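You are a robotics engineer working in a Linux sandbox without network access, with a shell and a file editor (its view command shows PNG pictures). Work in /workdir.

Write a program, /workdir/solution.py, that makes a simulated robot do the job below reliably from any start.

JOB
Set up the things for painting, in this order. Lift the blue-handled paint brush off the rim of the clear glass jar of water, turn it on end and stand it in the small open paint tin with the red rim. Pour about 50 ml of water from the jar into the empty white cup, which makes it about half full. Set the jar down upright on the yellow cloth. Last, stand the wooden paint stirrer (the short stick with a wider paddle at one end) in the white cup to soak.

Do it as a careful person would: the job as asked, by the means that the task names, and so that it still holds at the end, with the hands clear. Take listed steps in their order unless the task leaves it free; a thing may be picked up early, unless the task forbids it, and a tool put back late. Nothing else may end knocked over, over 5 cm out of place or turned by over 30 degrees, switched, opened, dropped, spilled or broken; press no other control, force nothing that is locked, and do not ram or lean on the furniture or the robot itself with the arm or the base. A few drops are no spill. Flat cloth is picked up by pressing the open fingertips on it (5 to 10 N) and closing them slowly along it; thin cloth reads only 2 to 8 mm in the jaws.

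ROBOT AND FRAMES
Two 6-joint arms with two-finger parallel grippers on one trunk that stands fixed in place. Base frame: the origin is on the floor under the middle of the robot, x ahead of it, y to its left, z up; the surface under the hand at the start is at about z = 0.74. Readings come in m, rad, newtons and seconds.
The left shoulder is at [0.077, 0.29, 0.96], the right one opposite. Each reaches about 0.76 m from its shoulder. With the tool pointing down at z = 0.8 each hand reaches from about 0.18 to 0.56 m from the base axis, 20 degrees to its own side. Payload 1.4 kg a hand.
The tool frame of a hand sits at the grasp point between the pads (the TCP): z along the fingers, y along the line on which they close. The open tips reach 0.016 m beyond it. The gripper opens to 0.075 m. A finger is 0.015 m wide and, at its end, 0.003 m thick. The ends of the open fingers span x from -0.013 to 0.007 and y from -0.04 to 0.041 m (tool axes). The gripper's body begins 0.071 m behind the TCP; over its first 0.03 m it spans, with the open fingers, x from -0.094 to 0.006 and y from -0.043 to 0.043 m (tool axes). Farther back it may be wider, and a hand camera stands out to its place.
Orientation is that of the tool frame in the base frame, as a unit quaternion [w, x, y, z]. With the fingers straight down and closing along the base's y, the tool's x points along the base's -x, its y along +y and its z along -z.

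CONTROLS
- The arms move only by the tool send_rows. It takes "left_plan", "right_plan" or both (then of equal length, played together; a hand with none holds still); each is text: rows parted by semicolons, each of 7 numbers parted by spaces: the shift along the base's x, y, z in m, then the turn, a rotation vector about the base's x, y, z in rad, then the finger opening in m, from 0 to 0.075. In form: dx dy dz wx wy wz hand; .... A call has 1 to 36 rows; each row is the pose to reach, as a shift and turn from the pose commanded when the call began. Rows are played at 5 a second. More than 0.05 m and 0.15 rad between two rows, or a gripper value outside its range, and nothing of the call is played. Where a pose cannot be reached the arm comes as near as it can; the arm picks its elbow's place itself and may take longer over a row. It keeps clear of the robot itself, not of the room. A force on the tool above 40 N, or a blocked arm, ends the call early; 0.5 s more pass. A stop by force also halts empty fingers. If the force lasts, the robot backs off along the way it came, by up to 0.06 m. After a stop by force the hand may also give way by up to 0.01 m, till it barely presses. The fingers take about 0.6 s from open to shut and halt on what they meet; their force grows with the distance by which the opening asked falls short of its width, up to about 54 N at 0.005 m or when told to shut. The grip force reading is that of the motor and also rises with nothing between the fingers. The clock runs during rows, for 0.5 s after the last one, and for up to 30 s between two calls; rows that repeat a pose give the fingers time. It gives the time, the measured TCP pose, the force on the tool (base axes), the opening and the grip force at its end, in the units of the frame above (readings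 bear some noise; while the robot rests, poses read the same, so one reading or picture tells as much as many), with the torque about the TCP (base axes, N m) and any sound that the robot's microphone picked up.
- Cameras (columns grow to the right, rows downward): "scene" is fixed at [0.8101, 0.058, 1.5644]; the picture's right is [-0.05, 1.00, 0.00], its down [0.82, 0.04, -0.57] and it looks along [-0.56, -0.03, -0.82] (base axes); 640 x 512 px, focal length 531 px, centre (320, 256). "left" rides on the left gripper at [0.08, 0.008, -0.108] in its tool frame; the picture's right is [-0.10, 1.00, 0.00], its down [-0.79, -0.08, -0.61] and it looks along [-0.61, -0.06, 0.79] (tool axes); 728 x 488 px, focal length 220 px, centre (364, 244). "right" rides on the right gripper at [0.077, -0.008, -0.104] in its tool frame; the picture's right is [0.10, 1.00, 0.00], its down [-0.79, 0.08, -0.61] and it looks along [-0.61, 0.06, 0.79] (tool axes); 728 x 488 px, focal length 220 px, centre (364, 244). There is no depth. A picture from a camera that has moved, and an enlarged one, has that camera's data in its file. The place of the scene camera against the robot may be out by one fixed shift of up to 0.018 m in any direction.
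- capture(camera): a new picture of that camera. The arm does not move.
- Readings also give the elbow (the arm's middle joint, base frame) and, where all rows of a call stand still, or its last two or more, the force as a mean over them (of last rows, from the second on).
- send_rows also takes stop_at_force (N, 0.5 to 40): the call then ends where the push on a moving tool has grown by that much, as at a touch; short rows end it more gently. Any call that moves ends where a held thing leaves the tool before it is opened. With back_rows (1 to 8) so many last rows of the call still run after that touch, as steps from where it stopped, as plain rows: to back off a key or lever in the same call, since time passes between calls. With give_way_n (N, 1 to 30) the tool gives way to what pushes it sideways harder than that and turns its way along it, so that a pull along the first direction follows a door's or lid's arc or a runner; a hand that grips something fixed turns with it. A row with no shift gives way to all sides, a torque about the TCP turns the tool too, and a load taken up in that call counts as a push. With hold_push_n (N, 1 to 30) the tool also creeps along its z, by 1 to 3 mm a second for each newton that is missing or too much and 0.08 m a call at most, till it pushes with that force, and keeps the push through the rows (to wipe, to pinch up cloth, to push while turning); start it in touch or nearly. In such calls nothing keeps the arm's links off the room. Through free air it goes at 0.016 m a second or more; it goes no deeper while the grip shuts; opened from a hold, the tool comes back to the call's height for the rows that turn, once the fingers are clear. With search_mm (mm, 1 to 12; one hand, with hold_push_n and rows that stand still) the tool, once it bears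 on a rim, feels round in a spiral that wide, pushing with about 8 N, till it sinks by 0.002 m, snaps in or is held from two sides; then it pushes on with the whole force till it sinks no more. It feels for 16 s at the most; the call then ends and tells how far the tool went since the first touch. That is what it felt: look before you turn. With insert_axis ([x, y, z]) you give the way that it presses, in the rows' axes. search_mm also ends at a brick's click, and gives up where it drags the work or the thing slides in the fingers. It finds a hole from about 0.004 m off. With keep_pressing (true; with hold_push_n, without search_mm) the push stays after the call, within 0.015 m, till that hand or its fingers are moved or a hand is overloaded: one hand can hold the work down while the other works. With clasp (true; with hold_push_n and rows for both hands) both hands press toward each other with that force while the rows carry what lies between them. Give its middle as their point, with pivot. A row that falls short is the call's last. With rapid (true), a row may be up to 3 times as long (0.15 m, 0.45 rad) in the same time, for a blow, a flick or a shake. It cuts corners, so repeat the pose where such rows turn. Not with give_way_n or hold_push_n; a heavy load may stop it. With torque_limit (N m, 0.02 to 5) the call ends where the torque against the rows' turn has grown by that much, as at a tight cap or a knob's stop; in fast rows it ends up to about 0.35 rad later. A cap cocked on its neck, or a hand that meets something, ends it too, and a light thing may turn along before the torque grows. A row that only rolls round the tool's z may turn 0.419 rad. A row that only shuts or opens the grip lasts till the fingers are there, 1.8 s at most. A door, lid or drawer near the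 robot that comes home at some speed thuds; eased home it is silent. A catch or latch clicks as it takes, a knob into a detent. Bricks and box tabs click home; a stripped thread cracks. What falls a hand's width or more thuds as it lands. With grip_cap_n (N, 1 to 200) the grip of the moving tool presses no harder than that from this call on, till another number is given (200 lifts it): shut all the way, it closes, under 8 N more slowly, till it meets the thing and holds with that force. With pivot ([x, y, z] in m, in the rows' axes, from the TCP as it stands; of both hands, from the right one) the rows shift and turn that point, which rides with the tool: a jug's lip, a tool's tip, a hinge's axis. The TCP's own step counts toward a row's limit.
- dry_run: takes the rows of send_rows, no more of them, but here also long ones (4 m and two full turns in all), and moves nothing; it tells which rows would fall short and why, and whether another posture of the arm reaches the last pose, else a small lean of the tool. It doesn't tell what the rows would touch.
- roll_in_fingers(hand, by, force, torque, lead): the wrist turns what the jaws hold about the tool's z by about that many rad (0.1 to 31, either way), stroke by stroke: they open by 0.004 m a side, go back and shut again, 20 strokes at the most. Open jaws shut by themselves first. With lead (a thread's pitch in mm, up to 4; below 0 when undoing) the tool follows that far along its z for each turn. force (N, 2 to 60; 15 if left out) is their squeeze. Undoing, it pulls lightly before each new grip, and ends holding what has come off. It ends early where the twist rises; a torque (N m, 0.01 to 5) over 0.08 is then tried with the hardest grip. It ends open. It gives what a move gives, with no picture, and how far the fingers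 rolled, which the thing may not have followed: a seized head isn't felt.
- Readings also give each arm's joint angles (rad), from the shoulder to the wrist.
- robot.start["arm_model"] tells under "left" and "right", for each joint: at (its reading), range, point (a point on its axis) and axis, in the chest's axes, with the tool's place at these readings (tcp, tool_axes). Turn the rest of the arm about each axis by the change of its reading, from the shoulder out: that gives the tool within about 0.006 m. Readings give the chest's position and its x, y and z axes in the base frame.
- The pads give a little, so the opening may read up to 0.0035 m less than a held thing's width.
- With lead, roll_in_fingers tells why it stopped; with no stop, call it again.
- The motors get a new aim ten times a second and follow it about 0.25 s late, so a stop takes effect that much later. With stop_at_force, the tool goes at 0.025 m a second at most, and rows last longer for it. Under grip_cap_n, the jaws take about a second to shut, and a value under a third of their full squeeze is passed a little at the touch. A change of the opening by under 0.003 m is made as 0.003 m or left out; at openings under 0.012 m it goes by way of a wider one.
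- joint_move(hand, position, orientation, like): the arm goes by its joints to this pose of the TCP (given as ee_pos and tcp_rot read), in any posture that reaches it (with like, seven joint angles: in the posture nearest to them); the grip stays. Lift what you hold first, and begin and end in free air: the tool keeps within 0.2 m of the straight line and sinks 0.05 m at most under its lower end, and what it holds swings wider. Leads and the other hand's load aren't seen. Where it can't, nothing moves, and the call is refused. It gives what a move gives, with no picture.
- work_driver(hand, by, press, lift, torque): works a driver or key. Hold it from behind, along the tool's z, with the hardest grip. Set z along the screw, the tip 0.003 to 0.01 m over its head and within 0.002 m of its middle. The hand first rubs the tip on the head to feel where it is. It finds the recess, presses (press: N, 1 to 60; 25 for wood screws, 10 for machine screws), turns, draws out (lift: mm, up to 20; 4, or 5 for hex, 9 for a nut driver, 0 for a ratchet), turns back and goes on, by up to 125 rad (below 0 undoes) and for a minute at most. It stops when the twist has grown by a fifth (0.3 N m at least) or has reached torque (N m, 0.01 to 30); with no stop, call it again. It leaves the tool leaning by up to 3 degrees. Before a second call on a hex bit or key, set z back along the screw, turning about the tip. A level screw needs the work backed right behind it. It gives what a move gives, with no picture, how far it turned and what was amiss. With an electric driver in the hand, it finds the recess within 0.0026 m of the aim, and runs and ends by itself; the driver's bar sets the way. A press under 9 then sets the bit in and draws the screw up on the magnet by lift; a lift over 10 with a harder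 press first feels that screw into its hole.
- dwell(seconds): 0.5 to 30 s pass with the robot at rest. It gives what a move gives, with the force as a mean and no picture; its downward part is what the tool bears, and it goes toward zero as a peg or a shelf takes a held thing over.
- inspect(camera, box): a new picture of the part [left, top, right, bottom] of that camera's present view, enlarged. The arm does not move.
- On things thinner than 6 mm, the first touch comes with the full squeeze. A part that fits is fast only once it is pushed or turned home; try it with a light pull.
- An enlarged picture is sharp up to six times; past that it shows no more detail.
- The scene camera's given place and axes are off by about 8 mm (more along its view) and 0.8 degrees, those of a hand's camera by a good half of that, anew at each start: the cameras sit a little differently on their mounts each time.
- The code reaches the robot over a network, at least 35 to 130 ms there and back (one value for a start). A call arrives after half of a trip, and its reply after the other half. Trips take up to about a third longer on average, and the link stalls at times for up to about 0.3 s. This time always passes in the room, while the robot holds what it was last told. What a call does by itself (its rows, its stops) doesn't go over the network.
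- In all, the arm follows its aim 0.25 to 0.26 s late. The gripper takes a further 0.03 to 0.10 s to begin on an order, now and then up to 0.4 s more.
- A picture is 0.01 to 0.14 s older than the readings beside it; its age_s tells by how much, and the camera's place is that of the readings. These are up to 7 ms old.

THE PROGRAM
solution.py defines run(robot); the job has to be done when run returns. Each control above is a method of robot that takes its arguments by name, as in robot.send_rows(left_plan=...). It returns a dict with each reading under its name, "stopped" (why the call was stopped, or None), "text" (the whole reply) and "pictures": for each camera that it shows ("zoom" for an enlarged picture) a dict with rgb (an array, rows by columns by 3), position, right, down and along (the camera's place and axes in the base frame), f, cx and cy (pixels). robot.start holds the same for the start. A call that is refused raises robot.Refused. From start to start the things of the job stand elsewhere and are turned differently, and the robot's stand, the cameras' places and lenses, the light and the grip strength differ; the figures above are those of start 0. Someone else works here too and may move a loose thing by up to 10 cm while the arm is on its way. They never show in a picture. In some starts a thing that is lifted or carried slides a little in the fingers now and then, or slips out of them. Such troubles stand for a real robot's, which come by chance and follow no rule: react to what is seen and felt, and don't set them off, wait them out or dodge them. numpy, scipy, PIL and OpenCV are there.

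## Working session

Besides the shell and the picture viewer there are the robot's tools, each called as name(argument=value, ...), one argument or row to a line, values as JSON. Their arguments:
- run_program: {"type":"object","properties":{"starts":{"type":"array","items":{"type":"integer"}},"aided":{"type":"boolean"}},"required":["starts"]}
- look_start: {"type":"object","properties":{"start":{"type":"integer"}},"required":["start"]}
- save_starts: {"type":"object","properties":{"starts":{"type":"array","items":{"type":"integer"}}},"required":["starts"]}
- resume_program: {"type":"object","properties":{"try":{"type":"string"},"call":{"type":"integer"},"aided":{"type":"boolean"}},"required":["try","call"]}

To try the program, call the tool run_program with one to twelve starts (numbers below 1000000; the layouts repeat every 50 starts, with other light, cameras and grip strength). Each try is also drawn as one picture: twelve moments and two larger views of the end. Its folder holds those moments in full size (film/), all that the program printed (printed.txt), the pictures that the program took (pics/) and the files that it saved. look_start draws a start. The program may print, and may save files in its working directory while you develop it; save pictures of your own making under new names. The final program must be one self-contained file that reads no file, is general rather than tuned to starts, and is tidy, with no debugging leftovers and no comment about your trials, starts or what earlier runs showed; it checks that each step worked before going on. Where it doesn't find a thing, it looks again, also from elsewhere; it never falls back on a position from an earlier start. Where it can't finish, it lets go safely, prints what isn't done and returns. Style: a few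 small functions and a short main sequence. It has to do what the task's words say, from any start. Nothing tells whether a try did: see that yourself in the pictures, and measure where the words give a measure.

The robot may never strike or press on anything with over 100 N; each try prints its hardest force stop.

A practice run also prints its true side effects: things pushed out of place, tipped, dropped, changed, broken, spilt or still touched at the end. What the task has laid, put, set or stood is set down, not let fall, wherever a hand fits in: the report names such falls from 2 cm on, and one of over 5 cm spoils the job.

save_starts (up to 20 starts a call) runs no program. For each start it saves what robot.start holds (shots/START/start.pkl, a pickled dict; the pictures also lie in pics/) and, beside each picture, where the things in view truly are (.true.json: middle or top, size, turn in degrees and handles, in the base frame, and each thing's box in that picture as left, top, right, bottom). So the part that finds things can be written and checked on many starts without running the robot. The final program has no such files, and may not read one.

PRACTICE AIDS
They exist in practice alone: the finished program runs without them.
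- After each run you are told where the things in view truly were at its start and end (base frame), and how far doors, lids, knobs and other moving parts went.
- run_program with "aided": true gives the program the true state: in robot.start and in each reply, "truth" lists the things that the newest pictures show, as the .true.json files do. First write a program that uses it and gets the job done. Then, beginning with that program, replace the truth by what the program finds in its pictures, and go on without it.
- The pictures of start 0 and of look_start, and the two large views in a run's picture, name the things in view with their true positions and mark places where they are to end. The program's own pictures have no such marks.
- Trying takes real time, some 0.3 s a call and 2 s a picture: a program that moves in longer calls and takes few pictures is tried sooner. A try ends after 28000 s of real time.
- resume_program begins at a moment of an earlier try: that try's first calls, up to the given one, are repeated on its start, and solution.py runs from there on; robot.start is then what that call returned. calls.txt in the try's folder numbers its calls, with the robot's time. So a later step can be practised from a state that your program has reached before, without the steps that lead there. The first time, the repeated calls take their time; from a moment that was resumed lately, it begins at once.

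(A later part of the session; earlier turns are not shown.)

```bash
cd /workdir/dev; cat parts/90_main.py; cat parts/20_arm.py
```

```text
# ---------------------------------------------------------------- the job

STEPS = [('stand the brush in the tin', lambda bench: stand_in(bench, BRUSH, TIN)),
         ('pour 50 ml of water into the cup', pour),
         ('set the jar on the cloth', set_jar_down),
         ('stand the stirrer in the cup', lambda bench: stand_in(bench, STIRRER, CUP))]


def survey(rig):
    bench = Bench(rig)
    for shape in (TIN, CUP, BRUSH):
        bench.find(shape)
    bench.places[JAR] = slide(*BRUSH.middle(bench.places[BRUSH])[:2], BENCH)
    for shape in (JAR, STIRRER):
        bench.find(shape)
    bench.map_clutter()
    return bench


def free_hands(bench):
    """Puts down whatever is held and takes both hands out of the way."""
    for arm in bench.rig.arms:
        if arm.held:
            put_aside(bench, arm)
        park(bench, arm)


def persist(step, bench):
    """Does a step, and takes it up anew where something has moved or slipped."""
    awkward = False
    for _ in range(8):
        try:
            if awkward:
                free_hands(bench)
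            return step(bench)
        except (Retry, bench.rig.robot.Refused) as reason:
            print(f'{reason}; trying again')
            awkward = isinstance(reason, Awkward)
    raise Trouble('it went wrong too often')


def run(robot):
    bench, left = None, list(STEPS)
    try:
        rig = Rig(robot)
        calibrate(rig)
        bench = survey(rig)
        while left:
            persist(left[0][1], bench)
            print('done:', left.pop(0)[0])
        for stick, vessel in ((BRUSH, TIN), (STIRRER, CUP)):
            if not stands_in(bench, stick, vessel):
                raise Trouble(f'the {stick.name} no longer stands in the {vessel.name}')
    except (Trouble, Retry, robot.Refused) as reason:
        print(f'stopping: {reason}', *(f'not done: {name}' for name, _ in left), sep='\n')
        if bench:
            with contextlib.suppress(Trouble):
                persist(free_hands, bench)
# ---------------------------------------------------------------- the arms

# Joints: base yaw, shoulder, elbow, wrist pitch, wrist yaw, roll; each with its axis,
# its place on the link before it, and the mass and centre of the link that it moves.
LINKS = [(2, (0, 0, 0), 0.0, (0, 0, 0)),
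         (1, (0.02, 0, 0), 1.4, (0, 0, 0.132)),
         (1, (0, 0, 0.264), 1.0, (-0.03, 0, 0.122)),
         (1, (-0.06, 0, 0.245), 0.45, (0, 0, 0.037)),
         (0, (0, 0, 0.074), 0.37, (0, 0, 0.02)),
         (2, (0, 0, 0), 0.6, (0, 0, 0.07))]
WRIST_TO_TCP = np.array([0.044, 0, 0.1663])
LOWEST = np.array([-2.5, -1.53, 0.04, -1.535, -1.535, -2.059])
HIGHEST = np.array([2.5, 2.05, 3.05, 1.535, 1.535, 2.059])
FRICTION = rad([0.24, 0.55, 0.45, 0.40, 0.28, 0.26])    # how far a reading trails its command
PLAY = rad([0.13, 0.06, 0.0, 0.02, 0.06, 0.03])         # how far a link trails its reading
GIVE = rad([0.0, 0.04, 0.10, 0.45, 1.0, 0.0])           # how far a link sags per N m
OPEN = 0.075


def chain(base, joints):
    """The poses of the six links, and last that of the tool."""
    poses = [base]
    for j, (axis, place, _, _) in enumerate(LINKS):
        poses.append(poses[-1] @ frame(place) @ spin(axis, joints[..., j]))
    return poses[1:] + [poses[-1] @ frame(WRIST_TO_TCP)]


def unchain(base, tool):
    """The joints, elbow up, that give these tool poses; NaN where out of reach."""
    local = inv(base) @ tool
    wrist = local[..., :3, 3] - local[..., :3, :3] @ WRIST_TO_TCP
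    yaw = np.arctan2(wrist[..., 1], wrist[..., 0])
    turn = spin(2, -yaw) @ local
    pitch = (np.arctan2(turn[..., 0, 2], turn[..., 2, 2]) + 1) % (2 * np.pi) - 1
    out = np.hypot(wrist[..., 0], wrist[..., 1]) - 0.02 - 0.074 * np.sin(pitch)
    up = wrist[..., 2] - 0.074 * np.cos(pitch)
    upper, fore = 0.264, np.hypot(0.06, 0.245)
    cosine = (out ** 2 + up ** 2 - upper ** 2 - fore ** 2) / (2 * upper * fore)
    bend = np.arccos(np.where(abs(cosine) <= 1, cosine, np.nan))
    shoulder = np.arctan2(out, up) - np.arctan2(fore * np.sin(bend), upper + fore * cosine)
    elbow = bend + np.arctan2(0.06, 0.245)
    return np.stack([yaw, shoulder, elbow, pitch - shoulder - elbow,
                     -np.arcsin(np.clip(turn[..., 1, 2], -1, 1)),
                     np.arctan2(turn[..., 1, 0], turn[..., 1, 1])], -1)


def sag(joints, load):
    """How far each link hangs beyond its reading, with this many kg in the hand."""
    poses = chain(np.eye(4), joints)
    weights = [(mass, apply(pose, [centre])[..., 0, :]) for pose, (_, _, mass, centre) in zip(poses, LINKS)]
    weights.append((load, poses[-1][..., :3, 3]))
    torques = [sum(9.81 * mass * np.cross(Z, at - poses[j][..., :3, 3]) for mass, at in weights[j:])
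               * poses[j][..., :3, LINKS[j][0]] for j in range(6)]
    return GIVE * np.stack(torques, -2).sum(-1)


def leeway(joints):
    """The angle left to the nearest joint limit or to a stretched elbow."""
    room = np.minimum(joints - LOWEST, HIGHEST - joints).min(-1)
    return np.nan_to_num(np.minimum(room, joints[..., 2] - 0.45), nan=-1.0)


class Arm:
    """One arm. Its joints are those of the readings; its poses are the calibrated ones."""

    def __init__(self, robot, name):
        self.robot, self.name = robot, name
        self.side = 1 if name == 'right' else -1
        self.stated_base = frame((0.06, -0.3 * self.side, 0.96))
        self.errors = np.zeros(18)      # joint zeros, base pose, camera pose
        self.trend = np.zeros(6)        # which way each joint last moved
        self.opening = OPEN
        self.held = None                # the shape in the fingers, and its pose in the tool's frame
        self.read(robot.start)
        stated_tool = chain(self.stated_base, self.joints)[-1]
        self.stated_mount = inv(stated_tool) @ stated_pose(robot.start['pictures'][name])

    def read(self, reply):
        angles = np.array(reply[self.name + '_joint angles'])[[0, 1, 3, 4, 5, 6]]
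        self.joints = (angles - [0, 0, 0, 0, np.pi / 2, 0]) * self.mirror()
        self.width = reply[self.name + '_width']
        self.force = np.array(reply[self.name + '_wrist_force'])

    def mirror(self):
        return np.array([self.side, 1, 1, 1, self.side, self.side])

    def base(self):
        return self.stated_base @ nudge(self.errors[6:12])

    def mount(self):
        return self.stated_mount @ nudge(self.errors[12:])

    @property
    def load(self):
        return self.held[0].mass if self.held else 0.0

    def bent(self):
        """The joints as they stand now, short of their unknown zeros."""
        return self.joints + sag(self.joints, self.load) - PLAY * self.trend

    def links(self, joints):
        return chain(self.base(), joints + self.errors[:6] + sag(joints, self.load))

    def pose(self):
        return chain(self.base(), self.bent() + self.errors[:6])[-1]

    def held_pose(self):
        return self.pose() @ self.held[1]

    def solve(self, tool):
        joints = unchain(self.base(), tool) - self.errors[:6]
        return joints - sag(joints, self.load)

    def rows_for(self, path, speed):
        """Respaces a path of joints to rows that start and end gently."""
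        tools = chain(self.stated_base, path)[-1]
        shift, turn = (np.linalg.norm(part, axis=-1) for part in gap(tools[:-1], tools[1:]))
        length = np.r_[0, np.cumsum(np.maximum(shift / 0.034, turn / 0.1) / speed + 1e-6)]
        part = np.linspace(0, 1, int(1.25 * length[-1]) + 2)[1:]
        at = length[-1] * (part - 0.25 * np.sin(2 * np.pi * part) / (2 * np.pi))
        return np.stack([np.interp(at, length, values) for values in path.T], -1)

    def send(self, rows, **options):
        """Plays rows of joints, each pushed on by as much as friction will hold it back."""
        start = chain(self.stated_base, self.joints + FRICTION * self.trend)[-1]
        aims, last = [], self.joints
        for row in rows:
            moving = abs(row - last) > rad(0.15)
            self.trend = np.where(moving, np.sign(row - last), self.trend)
            last = np.where(moving, row, last)
            aims.append(row + FRICTION * self.trend)
        steps = np.hstack(gap(start, chain(self.stated_base, np.array(aims))[-1]))
        plan = ';'.join(' '.join(f'{value:.5f}' for value in (*step, self.opening)) for step in steps)
        reply = self.robot.send_rows(**{self.name + '_plan': plan}, **options)
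        self.read(reply)
        return reply['stopped']

    def play(self, rows):
        """Plays rows of joints and checks that the arm got there with what it held."""
        if not np.isfinite(rows).all():
            raise Retry(f'the {self.name} arm cannot reach that far')
        for part in np.array_split(np.clip(rows, LOWEST, HIGHEST), (len(rows) + 34) // 35):
            stopped = self.send(np.vstack([part, part[-1]]))
            if self.held and self.width < self.held[0].least_width:
                name, self.held = self.held[0].name, None
                raise Retry(f'the {name} has slipped out of the fingers')
            shift, turn = np.linalg.norm(gap(self.pose(), self.links(part[-1])[-1]), axis=1)
            if stopped or shift > 0.035 or turn > rad(12):
                raise Retry(f'the {self.name} arm was held up ({stopped or "it fell short"})')

    def follow(self, path, speed=1.0):
        self.play(self.rows_for(np.vstack([self.joints, path]), speed) if np.isfinite(path).all() else path)

    def line(self, tool, speed=0.5):
        self.follow(self.solve(between(self.pose(), tool, 25)[1:]), speed)

    def reach(self, tool, speed):
        """Goes straight to a pose and corrects what is left over; tells whether the way was free."""
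        for attempt in range(3):
            self.line(tool, speed)
            left = np.linalg.norm(gap(self.pose(), tool)[0])
            if left < 0.002 or (attempt and left > 0.008):
                break
        return left <= 0.008

    def touch_down(self, depth, drift=(0, 0, 0)):
        """Sinks by small steps, with a sideways drift, till the hand gets no lower; tells whether it met anything."""
        start, sunk = self.pose(), [0.0]
        while sunk[-1] < depth and len(sunk) < 30:
            self.line(frame((drift - Z) * (sunk[-1] + 0.003)) @ start, 0.2)
            sunk.append(start[2, 3] - self.pose()[2, 3])
            if len(sunk) > 2 and sunk[-1] - sunk[-3] < 0.0022:
                return True
        return False

    def grip(self, opening):
        self.opening = opening
        self.send([self.joints] * 4, grip_cap_n=40)
```

```bash
cd /workdir/dev; cat parts/10_geometry.py parts/30_views.py
```

```text
"""Sets up the things for painting: brush into the tin, 50 ml of water into the
cup, jar onto the cloth, stirrer into the cup.

The arms' readings and the cameras' stated places are only roughly right, so the
program first calibrates them against one another on the grain of the bench.
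Things are then found by matching their outlines in the pictures, and each grasp
is picked from many candidates for reach and clearance.
"""
import contextlib
import functools
import itertools

import cv2
import numpy as np
from scipy.optimize import least_squares
from scipy.spatial.transform import Rotation

BENCH = 0.74
X, Y, Z = np.eye(3)
rad, inv = np.radians, np.linalg.inv


class Trouble(Exception):
    """A step cannot be done."""


class Retry(Exception):
    """Something has moved, slipped or been in the way; the step may be tried anew."""


class Awkward(Retry):
    """The arm cannot go on as it stands; what it holds has to be put down first."""


# ---------------------------------------------------------------- geometry

def unit(v):
    return v / (np.linalg.norm(v, axis=-1, keepdims=True) + 1e-12)


def frame(place=(0, 0, 0), turn=np.eye(3)):
    """4x4 poses from places and rotation matrices."""
    place, turn = np.asarray(place, float), np.asarray(turn, float)
    pose = np.zeros(np.broadcast_shapes(place.shape[:-1], turn.shape[:-2]) + (4, 4))
    pose[..., :3, :3], pose[..., :3, 3], pose[..., 3, 3] = turn, place, 1
    return pose


def spin(axis, angle):
    """Poses turned about coordinate axis 0, 1 or 2."""
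    i, j = (axis + 1) % 3, (axis + 2) % 3
    pose = np.zeros(np.shape(angle) + (4, 4))
    pose[..., axis, axis] = pose[..., 3, 3] = 1
    pose[..., i, i] = pose[..., j, j] = np.cos(angle)
    pose[..., j, i], pose[..., i, j] = np.sin(angle), -np.sin(angle)
    return pose


def nudge(six):
    """Poses from shifts and rotation vectors."""
    return frame(six[..., :3], Rotation.from_rotvec(six[..., 3:]).as_matrix())


def slide(x=0, y=0, z=0):
    """Poses that are only shifted."""
    return frame(np.stack(np.broadcast_arrays(x, y, z), -1))


def raised(pose, height):
    return slide(z=height) @ pose


def backed(tool, distance):
    return tool @ slide(z=-np.asarray(distance))


def apply(pose, points):
    return np.asarray(points) @ np.swapaxes(pose[..., :3, :3], -1, -2) + pose[..., None, :3, 3]


def gap(start, end):
    """Shift and rotation vector, in base axes, that lead from one pose to another."""
    turn = Rotation.from_matrix(end[..., :3, :3] @ np.swapaxes(start[..., :3, :3], -1, -2))
    return end[..., :3, 3] - start[..., :3, 3], turn.as_rotvec()


def between(start, end, count):
    """Evenly spaced poses on the straight way from start to end, or to each of several ends."""
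    part = np.linspace(0, 1, count)[:, None]
    shift, turn = (part * whole[..., None, :] for whole in gap(start, end))
    turn = Rotation.from_rotvec(turn.reshape(-1, 3)).as_matrix().reshape(turn.shape + (3,))
    return frame(start[:3, 3] + shift, turn @ start[:3, :3])


def grid(*ranges):
    """All combinations of the given values, one flat array for each range."""
    return [values.ravel() for values in np.meshgrid(*ranges, indexing='ij')]


def span(reach, step):
    return np.arange(-round(reach / step), round(reach / step) + 1) * step


# ---------------------------------------------------------------- pictures

def stated_pose(picture):
    axes = np.stack([picture['right'], picture['down'], picture['along']], 1)
    return frame(picture['position'], Rotation.from_matrix(axes).as_matrix())


def blur(image, sigma):
    return cv2.GaussianBlur(image, (0, 0), sigma)


def pick(image, pixels):
    return cv2.remap(image, pixels.astype(np.float32), None, cv2.INTER_LINEAR)


class View:
    """A picture with its camera's pose."""

    def __init__(self, picture, pose, balance=1.0):
        self.rgb = (picture['rgb'] / balance).astype(np.float32)
        self.lens = np.array([[picture['f'], 0, picture['cx'] - 0.5],
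                              [0, picture['f'], picture['cy'] - 0.5], [0, 0, 1]])
        self.pose, self.weight = pose, 1.0
        self.open = np.ones(self.rgb.shape[:2], np.float32)     # 0 where something is known to be in the way

    @property
    def eye(self):
        return self.pose[:3, 3]

    def tones(self):
        """Images in which a step of 1 is a clear edge of one colour, and one of the edges' directions."""
        r, g, b = np.moveaxis(self.rgb, 2, 0)
        total = r + g + b + 60
        light = np.log(total / 3)
        red, blue, tan, yellow = (np.maximum(image, 0) / total for image in (
            (r - np.maximum(g, b) - abs(g - b)) / 0.12, (b - np.maximum(r, g)) / 0.09,
            np.minimum(r - b, 2.2 * (g - b) - 0.6 * (r - b)) / 0.06, (np.minimum(r, g) - b - abs(r - g)) / 0.1))
        plain = 1 - np.clip(red + blue + tan - 0.5, 0, 1)
        above = light - np.percentile(light[::4, ::4], 30)
        pale = np.clip(above / 0.5 - 0.3, 0, 1.3) * (1 - np.clip(blue - 0.5, 0, 1))
        dx, dy = (cv2.Sobel(blur(light, 0.7), -1, *order) for order in ((1, 0), (0, 1)))
        steep = dx ** 2 + dy ** 2
        return {'red': red, 'blue': blue, 'yellow': yellow, 'white': above / 0.55 * plain, 'water': above / 0.2 * plain,
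                'pale': pale, 'wood': pale * cv2.dilate(np.minimum(tan, 1.3), np.ones((5, 5))),
                'line': np.dstack([dy ** 2 - dx ** 2, -2 * dx * dy]) / (steep + 6 * np.median(steep) + 1e-4)[..., None]}

    def depth(self, points):
        return (points - self.eye) @ self.pose[:3, 2]

    def overlooks(self, points, flattest=3.2):
        """Whether points are seen steeply enough from above."""
        return np.linalg.norm(points - self.eye, axis=-1) < flattest * (self.eye[2] - points[..., 2])

    def hide(self, centres, radii):
        """Marks the outline of a body, given as balls, as being in the way."""
        angle = rad(np.arange(0, 360, 45))
        ring = np.c_[np.cos(angle), np.sin(angle)] @ self.pose[:3, :2].T
        points = (centres[:, None] + np.reshape(radii, (-1, 1, 1)) * ring).reshape(-1, 3)
        pixels = self.project(points[self.depth(points) > 0.015])
        if len(pixels):
            cv2.fillConvexPoly(self.open, cv2.convexHull(np.clip(pixels, -2e4, 2e4).astype(np.int32)), 0)

    def project(self, points):
        """Pixel places of points; far outside the picture for those behind the camera."""
        seen = (points - self.eye) @ (self.pose[:3, :3] @ self.lens.T)
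        return np.where(seen[..., 2:] > 0.01, seen[..., :2] / np.maximum(seen[..., 2:], 0.01), -1e4)

    def ground(self, pixels, height=BENCH):
        """Where the rays through these pixels meet a level."""
        rays = np.c_[pixels, np.ones(len(pixels))] @ (self.pose[:3, :3] @ inv(self.lens)).T
        return self.eye + rays * (height - self.eye[2]) / rays[:, 2:]

    def sample(self, image, points):
        """An image's values where it shows points given as rows by columns by 3."""
        return pick(image, self.project(points))


CELL = 0.0015
PLAN = np.stack(np.meshgrid(np.arange(0.12, 0.9, CELL), np.arange(-0.55, 0.6, CELL), [BENCH], indexing='ij'), -1)[:, :, 0]


def cell_of(points):
    return (points[..., :2] - PLAN[0, 0, :2]) / CELL


def colour_cast(view):
    """The tint that the camera gives to the dark grey bench."""
    colours = view.sample(blur(view.rgb, 1.5), PLAN[60:400:4, 100:650:4]).reshape(-1, 3)
    colours = colours[colours.min(1) > 5]
    colours = colours[colours.sum(1) < np.percentile(colours.sum(1), 60)]
    return np.median(colours / colours.mean(1, keepdims=True), 0)


def bare_bench(view):
    """Which pixels show something dark, grey and smooth."""
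    rgb = blur(view.rgb, 1.0)
    light = np.log(rgb.mean(2) + 10)
    edge = np.hypot(cv2.Sobel(light, -1, 1, 0), cv2.Sobel(light, -1, 0, 1)) / 8
    bare = (edge < 0.075) & (np.ptp(rgb, axis=2) < 0.33 * (rgb.mean(2) + 25)) & (rgb.mean(2) < 175)
    return cv2.erode(bare.astype(np.float32), np.ones((3, 3)))


def grain(view):
    """The mottling of the bench as seen from straight above, and where it is seen."""
    bare = ((view.sample(bare_bench(view), PLAN) > 0.99) & view.overlooks(PLAN)).astype(np.float32)
    light = view.sample(np.log(blur(view.rgb, 1.0).mean(2) + 10), PLAN) * bare
    fine, coarse = (blur(light, sigma) / (blur(bare, sigma) + 1e-4) for sigma in (1.3, 6))
    detail = (fine - coarse) * bare
    spread = np.sqrt(blur(detail ** 2, 10) / (blur(bare, 10) + 1e-4))
    return np.clip(detail / (spread + 0.006), -2.5, 2.5), bare


def peak_offset(before, peak, after):
    return (before - after) / (2 * (before + after - 2 * peak) - 1e-9)


def match_grain(view, reference, reach, half=22):
    """Points on the bench where the view puts them, and where the reference does."""
    (detail, bare), (known, known_bare) = grain(view), reference
    known = np.pad(known, reach)
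    pairs = []
    for i, j in itertools.product(*(range(0, size - 2 * half, half) for size in bare.shape)):
        patch = np.s_[i:i + 2 * half, j:j + 2 * half]
        shared = bare[patch] * known_bare[patch]
        if shared.mean() < 0.4:
            continue
        window = known[i:i + 2 * (half + reach), j:j + 2 * (half + reach)]
        fit = cv2.matchTemplate(window, detail[patch], cv2.TM_CCORR_NORMED)
        _, best, _, (b, a) = cv2.minMaxLoc(fit)
        if best > 0.4 and 0 < min(a, b) and max(a, b) < 2 * reach:
            shift = a - reach + peak_offset(*fit[a - 1:a + 2, b]), b - reach + peak_offset(*fit[a, b - 1:b + 2]), 0
            middle = np.average(PLAN[patch].reshape(-1, 3), 0, shared.ravel())
            pairs.append((middle, middle + CELL * np.array(shift)))
    return np.reshape(pairs, (-1, 2, 3))


def agreeing(pairs, within):
    """Those pairs that one mapping of the plane explains, if there are enough of them."""
    if len(pairs) >= 12:
        _, good = cv2.findHomography(1e3 * pairs[:, 0, :2], 1e3 * pairs[:, 1, :2], cv2.RANSAC, 1e3 * within)
        if good is not None and good.sum() >= max(12, 0.3 * len(pairs)):
            return pairs[good.ravel() > 0]
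    return pairs[:0]
```

```bash
cd /workdir/dev; cat parts/50_outline.py parts/60_bench.py
```

```text
# ---------------------------------------------------------------- outlines
#
# A thing's pose has its origin at the foot (for a stick: the working end) and its z along the
# thing. Its outline is a list of edges: points, directions and tone. The points are given along
# the thing's axis, across the line of sight, and toward the camera. The directions lead out of
# the tone; for a 'line', which may be light or dark, they run along it.

def arc(radius, height, middle, half, tone, outward=1):
    """Part of a circle about the axis; angles are degrees from the side that faces the camera."""
    angle = rad(np.linspace(middle - half, middle + half, half // 6))
    out = np.c_[0 * angle, np.sin(angle), np.cos(angle)]
    normals = outward * (out - np.cos(angle)[:, None] * X) * [0.7, 1, 0.7]
    return radius * out + height * X, np.cross(X, out) if tone == 'line' else normals, tone


def flanks(foot, head, count, tone, vague=1):
    """Both sides between two (radius, height) pairs; vague ones are felt for in longer steps."""
    radius, height = np.linspace(foot, head, count).T
    sign = np.repeat([1, -1], count)
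    points = np.c_[np.tile(height, 2), np.tile(radius, 2) * sign, 0 * sign]
    return points, np.outer(vague * sign, X if tone == 'line' else Y), tone


def end(height, half, outward, tone):
    across = np.linspace(-half, half, 5)
    return np.outer(across, Y) + height * X, np.tile(outward * X, (5, 1)), tone


class Shape:
    """A vessel, or a stick if the colour of its handle is given."""

    def __init__(self, name, radius, length, detail, enough, edges, colour=None, mass=0.0):
        self.name, self.radius, self.length, self.edges, self.colour = name, radius, length, edges, colour
        self.detail, self.enough = detail, enough       # size of its finest feature; score that counts as found
        self.mass, self.least_width = mass, 0.003 if colour else 1.7 * radius
        angle, height = grid(rad(np.arange(0, 360, 120 if colour else 45)), np.linspace(0, length, 9 if colour else 4))
        self.skin = np.c_[radius * np.cos(angle), radius * np.sin(angle), height]

    def middle(self, pose):
        return pose[..., :3, 3] + pose[..., :3, 2] * self.length / 2

    def distance(self, pose, points):
        local = apply(inv(pose), points)
        out = np.hypot(local[..., 0], local[..., 1]) - self.radius
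        over = abs(local[..., 2] - self.length / 2) - self.length / 2
        return np.hypot(np.maximum(out, 0), np.maximum(over, 0)) + np.minimum(np.maximum(out, over), 0)


CUP = Shape('cup', 0.027, 0.060, detail=0.002, enough=0.6, edges=[
    arc(0.027, 0.060, 180, 90, 'white'), arc(0.0195, 0.0, 0, 65, 'white'),
    flanks((0.0205, 0.008), (0.0265, 0.055), 7, 'white')])
TIN = Shape('tin', 0.028, 0.045, detail=0.0015, enough=0.55, edges=[
    arc(0.028, 0.045, 180, 120, 'red'), arc(0.0253, 0.045, 0, 80, 'red', -1), arc(0.0253, 0.045, 0, 60, 'white'),
    arc(0.0255, 0.040, 180, 60, 'red', -1), arc(0.0267, 0.004, 0, 50, 'red')])
JAR = Shape('jar', 0.032, 0.085, detail=0.0018, enough=0.45, mass=0.3, edges=[
    arc(0.0274, 0.085, 0, 175, 'line'), arc(0.0305, 0.003, 0, 80, 'line'), flanks((0.0315, 0.008), (0.0318, 0.068), 9, 'line'),
    arc(0.0295, 0.003, 0, 60, 'water'), flanks((0.0295, 0.006), (0.0295, 0.03), 4, 'water')])
BRUSH = Shape('brush', 0.008, 0.158, detail=0.0025, enough=0.55, colour='blue', edges=[
    flanks((0.006, 0.054), (0.0045, 0.154), 12, 'blue'), end(0.050, 0.003, -1, 'blue'), end(0.158, 0.002, 1, 'blue'),
    flanks((0.007, 0.008), (0.007, 0.042), 4, 'pale', vague=3), end(0.0, 0.003, -1, 'pale')])
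STIRRER = Shape('stirrer', 0.005, 0.122, detail=0.002, enough=0.6, colour='wood', edges=[
    flanks((0.004, 0.030), (0.004, 0.118), 11, 'wood'), flanks((0.007, 0.003), (0.007, 0.021), 4, 'wood'),
    end(0.0, 0.003, -1, 'wood'), end(0.122, 0.002, 1, 'wood')])
HANDLE = {stick: Shape(stick.name, stick.radius, stick.length, stick.detail, enough, [
    flanks((0.0045, stick.length - 0.05), (0.0042, stick.length - 0.004), 9, stick.colour),
    end(stick.length, 0.002, 1, stick.colour)]) for stick, enough in ((BRUSH, 0.75), (STIRRER, 0.45))}


def fits(view, edges, poses, step):
    """For each pose, how well the picture shows the edges (-1 to 1), and what part of them it could show."""
    pixels = step * view.lens[0, 0] / max(np.median(view.depth(poses[:, :3, 3])), 0.08)
    images = {tone: blur(view.tones[tone], max(0.55 * pixels, 0.5)) for _, _, tone in edges}
    total = np.zeros((2, len(poses)))
    for part in (slice(first, first + 3000) for first in range(0, len(poses), 3000)):
        feet, axes = poses[part, :3, 3], poses[part, :3, 2]
        across = unit(np.cross(view.eye - feet, axes))
        bases = np.stack([axes, across, np.cross(axes, across)], 1)
        for points, directions, tone in edges:
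            inside, outside = (view.project(feet[:, None] + (points + sign * step * directions) @ bases) for sign in (-1, 1))
            if tone == 'line':
                dx, dy = np.moveaxis(unit(outside - inside), 2, 0)
                rise = 2.5 * (pick(images[tone], (inside + outside) / 2) * np.dstack([dx ** 2 - dy ** 2, 2 * dx * dy])).sum(2)
            else:
                rise = 1.3 * (pick(images[tone], inside) - pick(images[tone], outside))
            seen = pick(view.open, inside) * pick(view.open, outside)
            total[:, part] += (np.tanh(rise) * seen).sum(1), seen.sum(1)
    return total / sum(len(points) for points, _, _ in edges)


def best_of(views, edges, poses, step):
    """The order of the poses, from the one that fits all views best."""
    return np.argsort(-sum(view.weight * fits(view, edges, poses, step)[0] for view in views))


def scatter(count, spread):
    return np.random.default_rng(0).uniform(-1, 1, (count, 6)) * spread


def refine(views, shape, pose, about, spread):
    """Shifts and turns a pose, in the frame about and by up to spread, till it fits the views best."""
    for count, size, step, keep in ((9000, 1, 1.2, 1), (2000, 0.3, 0.8, 5), (1000, 0.1, 0.6, 20)):
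        moves = scatter(count, size * spread)
        best = best_of(views, shape.edges, about @ nudge(moves) @ inv(about) @ pose, step * shape.detail)
        move = nudge(moves[best[:keep]].mean(0))
        pose, about = about @ move @ inv(about) @ pose, about @ move
    return pose


def certainty(views, shape, pose):
    """How well the views, each allowed to be a little out, show the thing; and how much of it they could."""
    poses = nudge(scatter(400, [0.003] * 3 + [0] * 3)) @ pose
    results = [fits(view, shape.edges, poses, 0.7 * shape.detail) for view in views]
    totals, seen = np.transpose([result[:, result[0].argmax()] for result in results])
    weights = [view.weight for view in views]
    return totals @ weights / (seen @ weights + 1e-6) * min(seen.sum() / 0.6, 1), seen.sum()


def lying(shape, middles, headings):
    """Poses of a level stick, with x pointing up."""
    return frame(middles) @ (spin(2, headings) @ spin(1, -np.pi / 2) @ slide(z=-shape.length / 2))


def candidates(views, shape, heights, area):
    """Poses in an area of the plan, with a stick's middle or a vessel's foot at these heights."""
    if not shape.colour:
        return frame(PLAN[area & (np.indices(area.shape).sum(0) % 2 == 0)])
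    middles = []
    for height in heights:
        places = PLAN + height * Z
        thin = sum(cv2.morphologyEx(view.sample(np.minimum(view.tones[shape.colour], 1.5) * view.open * view.weight ** 0.5, places),
                                    cv2.MORPH_TOPHAT, np.ones((15, 15))) for view in views) * area
        middles += list(places[::2, ::2][thin[::2, ::2] >= max(0.4, np.sort(thin[::2, ::2], None)[-1500])])
    return lying(shape, np.reshape(middles, (-1, 1, 3)), rad(np.arange(0, 360, 3))).reshape(-1, 4, 4)


def likeliest(views, shape, poses, count):
    """Those of the poses, well apart, at which the views look most like the thing."""
    order = best_of(views, shape.edges, poses, 1.2 * shape.detail) if len(poses) else []
    middles, chosen = shape.middle(poses), []
    while len(order) and len(chosen) < count:
        chosen.append(order[0])
        order = order[np.linalg.norm(middles - middles[order[0]], axis=1)[order] > 0.035]
    return poses[chosen]


# ---------------------------------------------------------------- the things on the bench

HEADINGS = rad(np.arange(0, 360, 15))
LOOKOUTS = SURVEY[[1, 3, 5]]
IN_REACH = (abs(PLAN[..., 0] - 0.46) < 0.32) & (abs(PLAN[..., 1]) < 0.48)


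class Bench:
    """Where the things are, as last seen."""

    def __init__(self, rig):
        self.rig = rig
        self.places = {}
        self.cloth = None
        self.blocked = []       # tool poses on the way to which a hand has met something
        self.readings, self.poured = [], 0      # of the water in the jar; millilitres in the cup
        self.clutter = np.ones(PLAN.shape[:2], np.float32)      # distance to the nearest other object

    def all_places(self):
        held = [(arm.held[0], arm.held_pose()) for arm in self.rig.arms if arm.held]
        return list(self.places.items()) + held

    def views(self, shape=None, point=None, size=None):
        """Pictures round a point from all cameras that face it, with what may hide the shape marked."""
        views = []
        for eye in [None] + self.rig.arms:
            if point is None or self.rig.faces(eye, point):
                view = self.rig.look(eye, point, size)
                far = 9 if point is None else np.linalg.norm(point - view.eye)
                for centres, radii in [body for arm in self.rig.arms for body in bodies(arm, arm is not eye)]:
                    if np.linalg.norm(centres - view.eye, axis=1).min() < far:
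                        view.hide(centres, radii + 0.001)
                for other, pose in self.all_places():
                    if other is not shape and np.linalg.norm(other.middle(pose) - view.eye) < far - 0.01:
                        view.hide(apply(pose, other.skin), 0.001)
                view.weight = np.clip(0.25 / far, 0.5, 1) ** 2 if eye else 1
                views.append(view)
        return views

    def close_views(self, shape, pose):
        return self.views(shape, shape.middle(pose), 0.07 + 0.85 * shape.length)

    def close_look(self, shape, pose):
        """The best fit of a resting thing near a pose, with its certainty and how much of it was in view."""
        views, middle = self.close_views(shape, pose), frame(shape.middle(pose))

        def fitted(start, about, spread):
            pose = refine(views, shape, start, about, np.array(spread))
            return (pose, *certainty(views, shape, pose))

        if not shape.colour:
            return fitted(pose, middle, [0.03, 0.03, 0, 0, 0, 0])
        same, flipped = (fitted(middle @ spin(2, turn) @ inv(middle) @ pose, middle @ frame(turn=pose[:3, :3]),
                                [0, 0.012, 0.05, 0.1, 0, 0]) for turn in (0, np.pi))
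        level = flipped if flipped[1] > same[1] + 0.05 else same
        if not 0.2 < level[1] < 0.75:
            return level
        propped = fitted(level[0], level[0] @ slide(z=shape.length / 2), [0.035, 0.025, 0.025, 0.15, 0.4, 0])
        return propped if propped[1] > level[1] + 0.15 and apply(propped[0], shape.skin)[:, 2].min() > BENCH - 0.01 else level

    def search(self, shape, around):
        """Looks for a thing round a point, or everywhere, and then closely at the likeliest places."""
        area = IN_REACH if around is None else np.linalg.norm((PLAN - around)[..., :2], axis=-1) < 0.14
        if not shape.colour:
            area = area & (self.distance(PLAN, [shape, BRUSH, STIRRER]) > 0.015)
        views = self.views(shape, around, 0.36)
        heights = (JAR.length + 0.006, 0.03, 0.006) if shape is BRUSH else (0.004,)
        poses = likeliest(views, shape, candidates(views, shape, heights, area), 3)
        return max((self.close_look(shape, pose) for pose in poses), key=lambda fit: fit[1], default=(None, 0, 0))

    def outlooks(self, point=None):
        """Stops as the hands are, then with a full hand out of the way to a point, then with free hands at other posts."""
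        yield
        for arm in self.rig.arms:
            if arm.held and point is not None:
                uncover(self, arm, point)
                yield
        for joints in [PARK, *LOOKOUTS]:
            for arm in self.rig.arms:
                if not arm.held and go_to_post(self, arm, joints):
                    yield
                    park(self, arm)

    def find(self, shape):
        """Finds a thing that stands or lies on the bench, wherever it has got to."""
        last = self.places.get(shape)
        point = None if last is None else shape.middle(last)
        looks = [lambda: self.search(shape, None)]
        if last is not None:
            looks[:0] = [lambda: self.close_look(shape, last), lambda: self.search(shape, point)]
        for _ in self.outlooks(point):
            for look in looks:
                pose, score, _ = look()
                if score >= shape.enough:
                    self.places[shape] = pose
                    return pose
        raise Trouble(f'the {shape.name} is not to be seen')

    def confirm(self, shape):
        """The place of a thing, looked at once more just before the hand gets there."""
        last = self.places[shape]
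        pose, score, seen = self.close_look(shape, last)
        if score < shape.enough and not shape.colour:
            pose, score, _ = self.search(shape, shape.middle(last))
        if score >= shape.enough:
            self.places[shape] = pose
        shift, turn = np.linalg.norm(gap(last, self.places[shape]), axis=1)
        if shift > 0.015 or turn > rad(12) or (score < shape.enough and seen > 0.4):
            raise Retry(f'the {shape.name} is not where it was')
        return self.places[shape]

    def find_cloth(self):
        """Notes places on the cloth, and how far each is from the cloth's edge."""
        yellow = np.zeros(PLAN.shape[:2], bool)
        for _ in self.outlooks(self.cloth and self.cloth[0].mean(0)):
            for view in self.views():
                yellow |= (view.sample(blur(view.tones['yellow'], 1), PLAN) > 1) & view.overlooks(PLAN, 2.5)
            inset = CELL * cv2.distanceTransform(np.pad(yellow, 1).astype(np.uint8), cv2.DIST_L2, 5)[1:-1, 1:-1]
            if inset.max() > 0.06:
                good = inset[::10, ::10] > 0.048
                self.cloth = PLAN[::10, ::10][good], inset[::10, ::10][good]
                return
        raise Trouble('the cloth is not to be seen')

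    def on_cloth(self, place):
        """Whether what can be seen of the bench all round a place for the jar is yellow."""
        ring = apply(frame(place[:3, 3]) @ spin(2, HEADINGS), [1.25 * JAR.radius * X])
        views = self.views(None, place[:3, 3], 0.16)
        yellow = np.any([view.sample(blur(view.tones['yellow'], 1), ring) > 0.7 for view in views], 0)
        seen = np.any([view.sample(cv2.erode(view.open, np.ones((15, 15))), ring) > 0.9 for view in views], 0)
        print('each cloth', seen.sum(), (seen & ~yellow).sum())
        return (seen & ~yellow).sum() <= 0.15 * seen.sum()

    def map_clutter(self):
        """Notes where most views show something other than bare bench, cloth or the things of the job."""
        level, (votes, voters) = PLAN + 0.022 * Z, np.zeros((2, *PLAN.shape[:2]))
        views = [self.rig.look()] + [sighting.pop('view') for sighting in self.rig.sightings]
        while views:
            view = views.pop()
            for shape, pose in self.places.items():
                view.hide(apply(pose, shape.skin), 0.003)
            seen = (view.sample(view.open, level) > 0.99) & view.overlooks(level)
            voters += seen
            votes += seen & (view.sample(np.maximum(bare_bench(view), view.tones['yellow'] > 1), level) > 0.99)
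        free = (votes >= 0.28 * voters) | (PLAN[..., 0] < 0.27)
        for shape, pose in self.places.items():
            free |= shape.distance(pose, level) < 0.012
        free = cv2.morphologyEx(free.astype(np.uint8), cv2.MORPH_CLOSE, np.ones((11, 11)))
        self.clutter = CELL * cv2.distanceTransform(free, cv2.DIST_L2, 5)

    def distance(self, points, spare):
        """From points to the nearest thing; other objects are taken to be as high as the tin."""
        i, j = np.moveaxis(np.clip(cell_of(points), 0, np.array(self.clutter.shape) - 1).astype(int), -1, 0)
        nearest = np.hypot(self.clutter[i, j], np.maximum(points[..., 2] - BENCH - TIN.length, 0))
        for shape, pose in self.places.items():
            if shape not in spare:
                nearest = np.minimum(nearest, shape.distance(pose, points))
        return nearest
```

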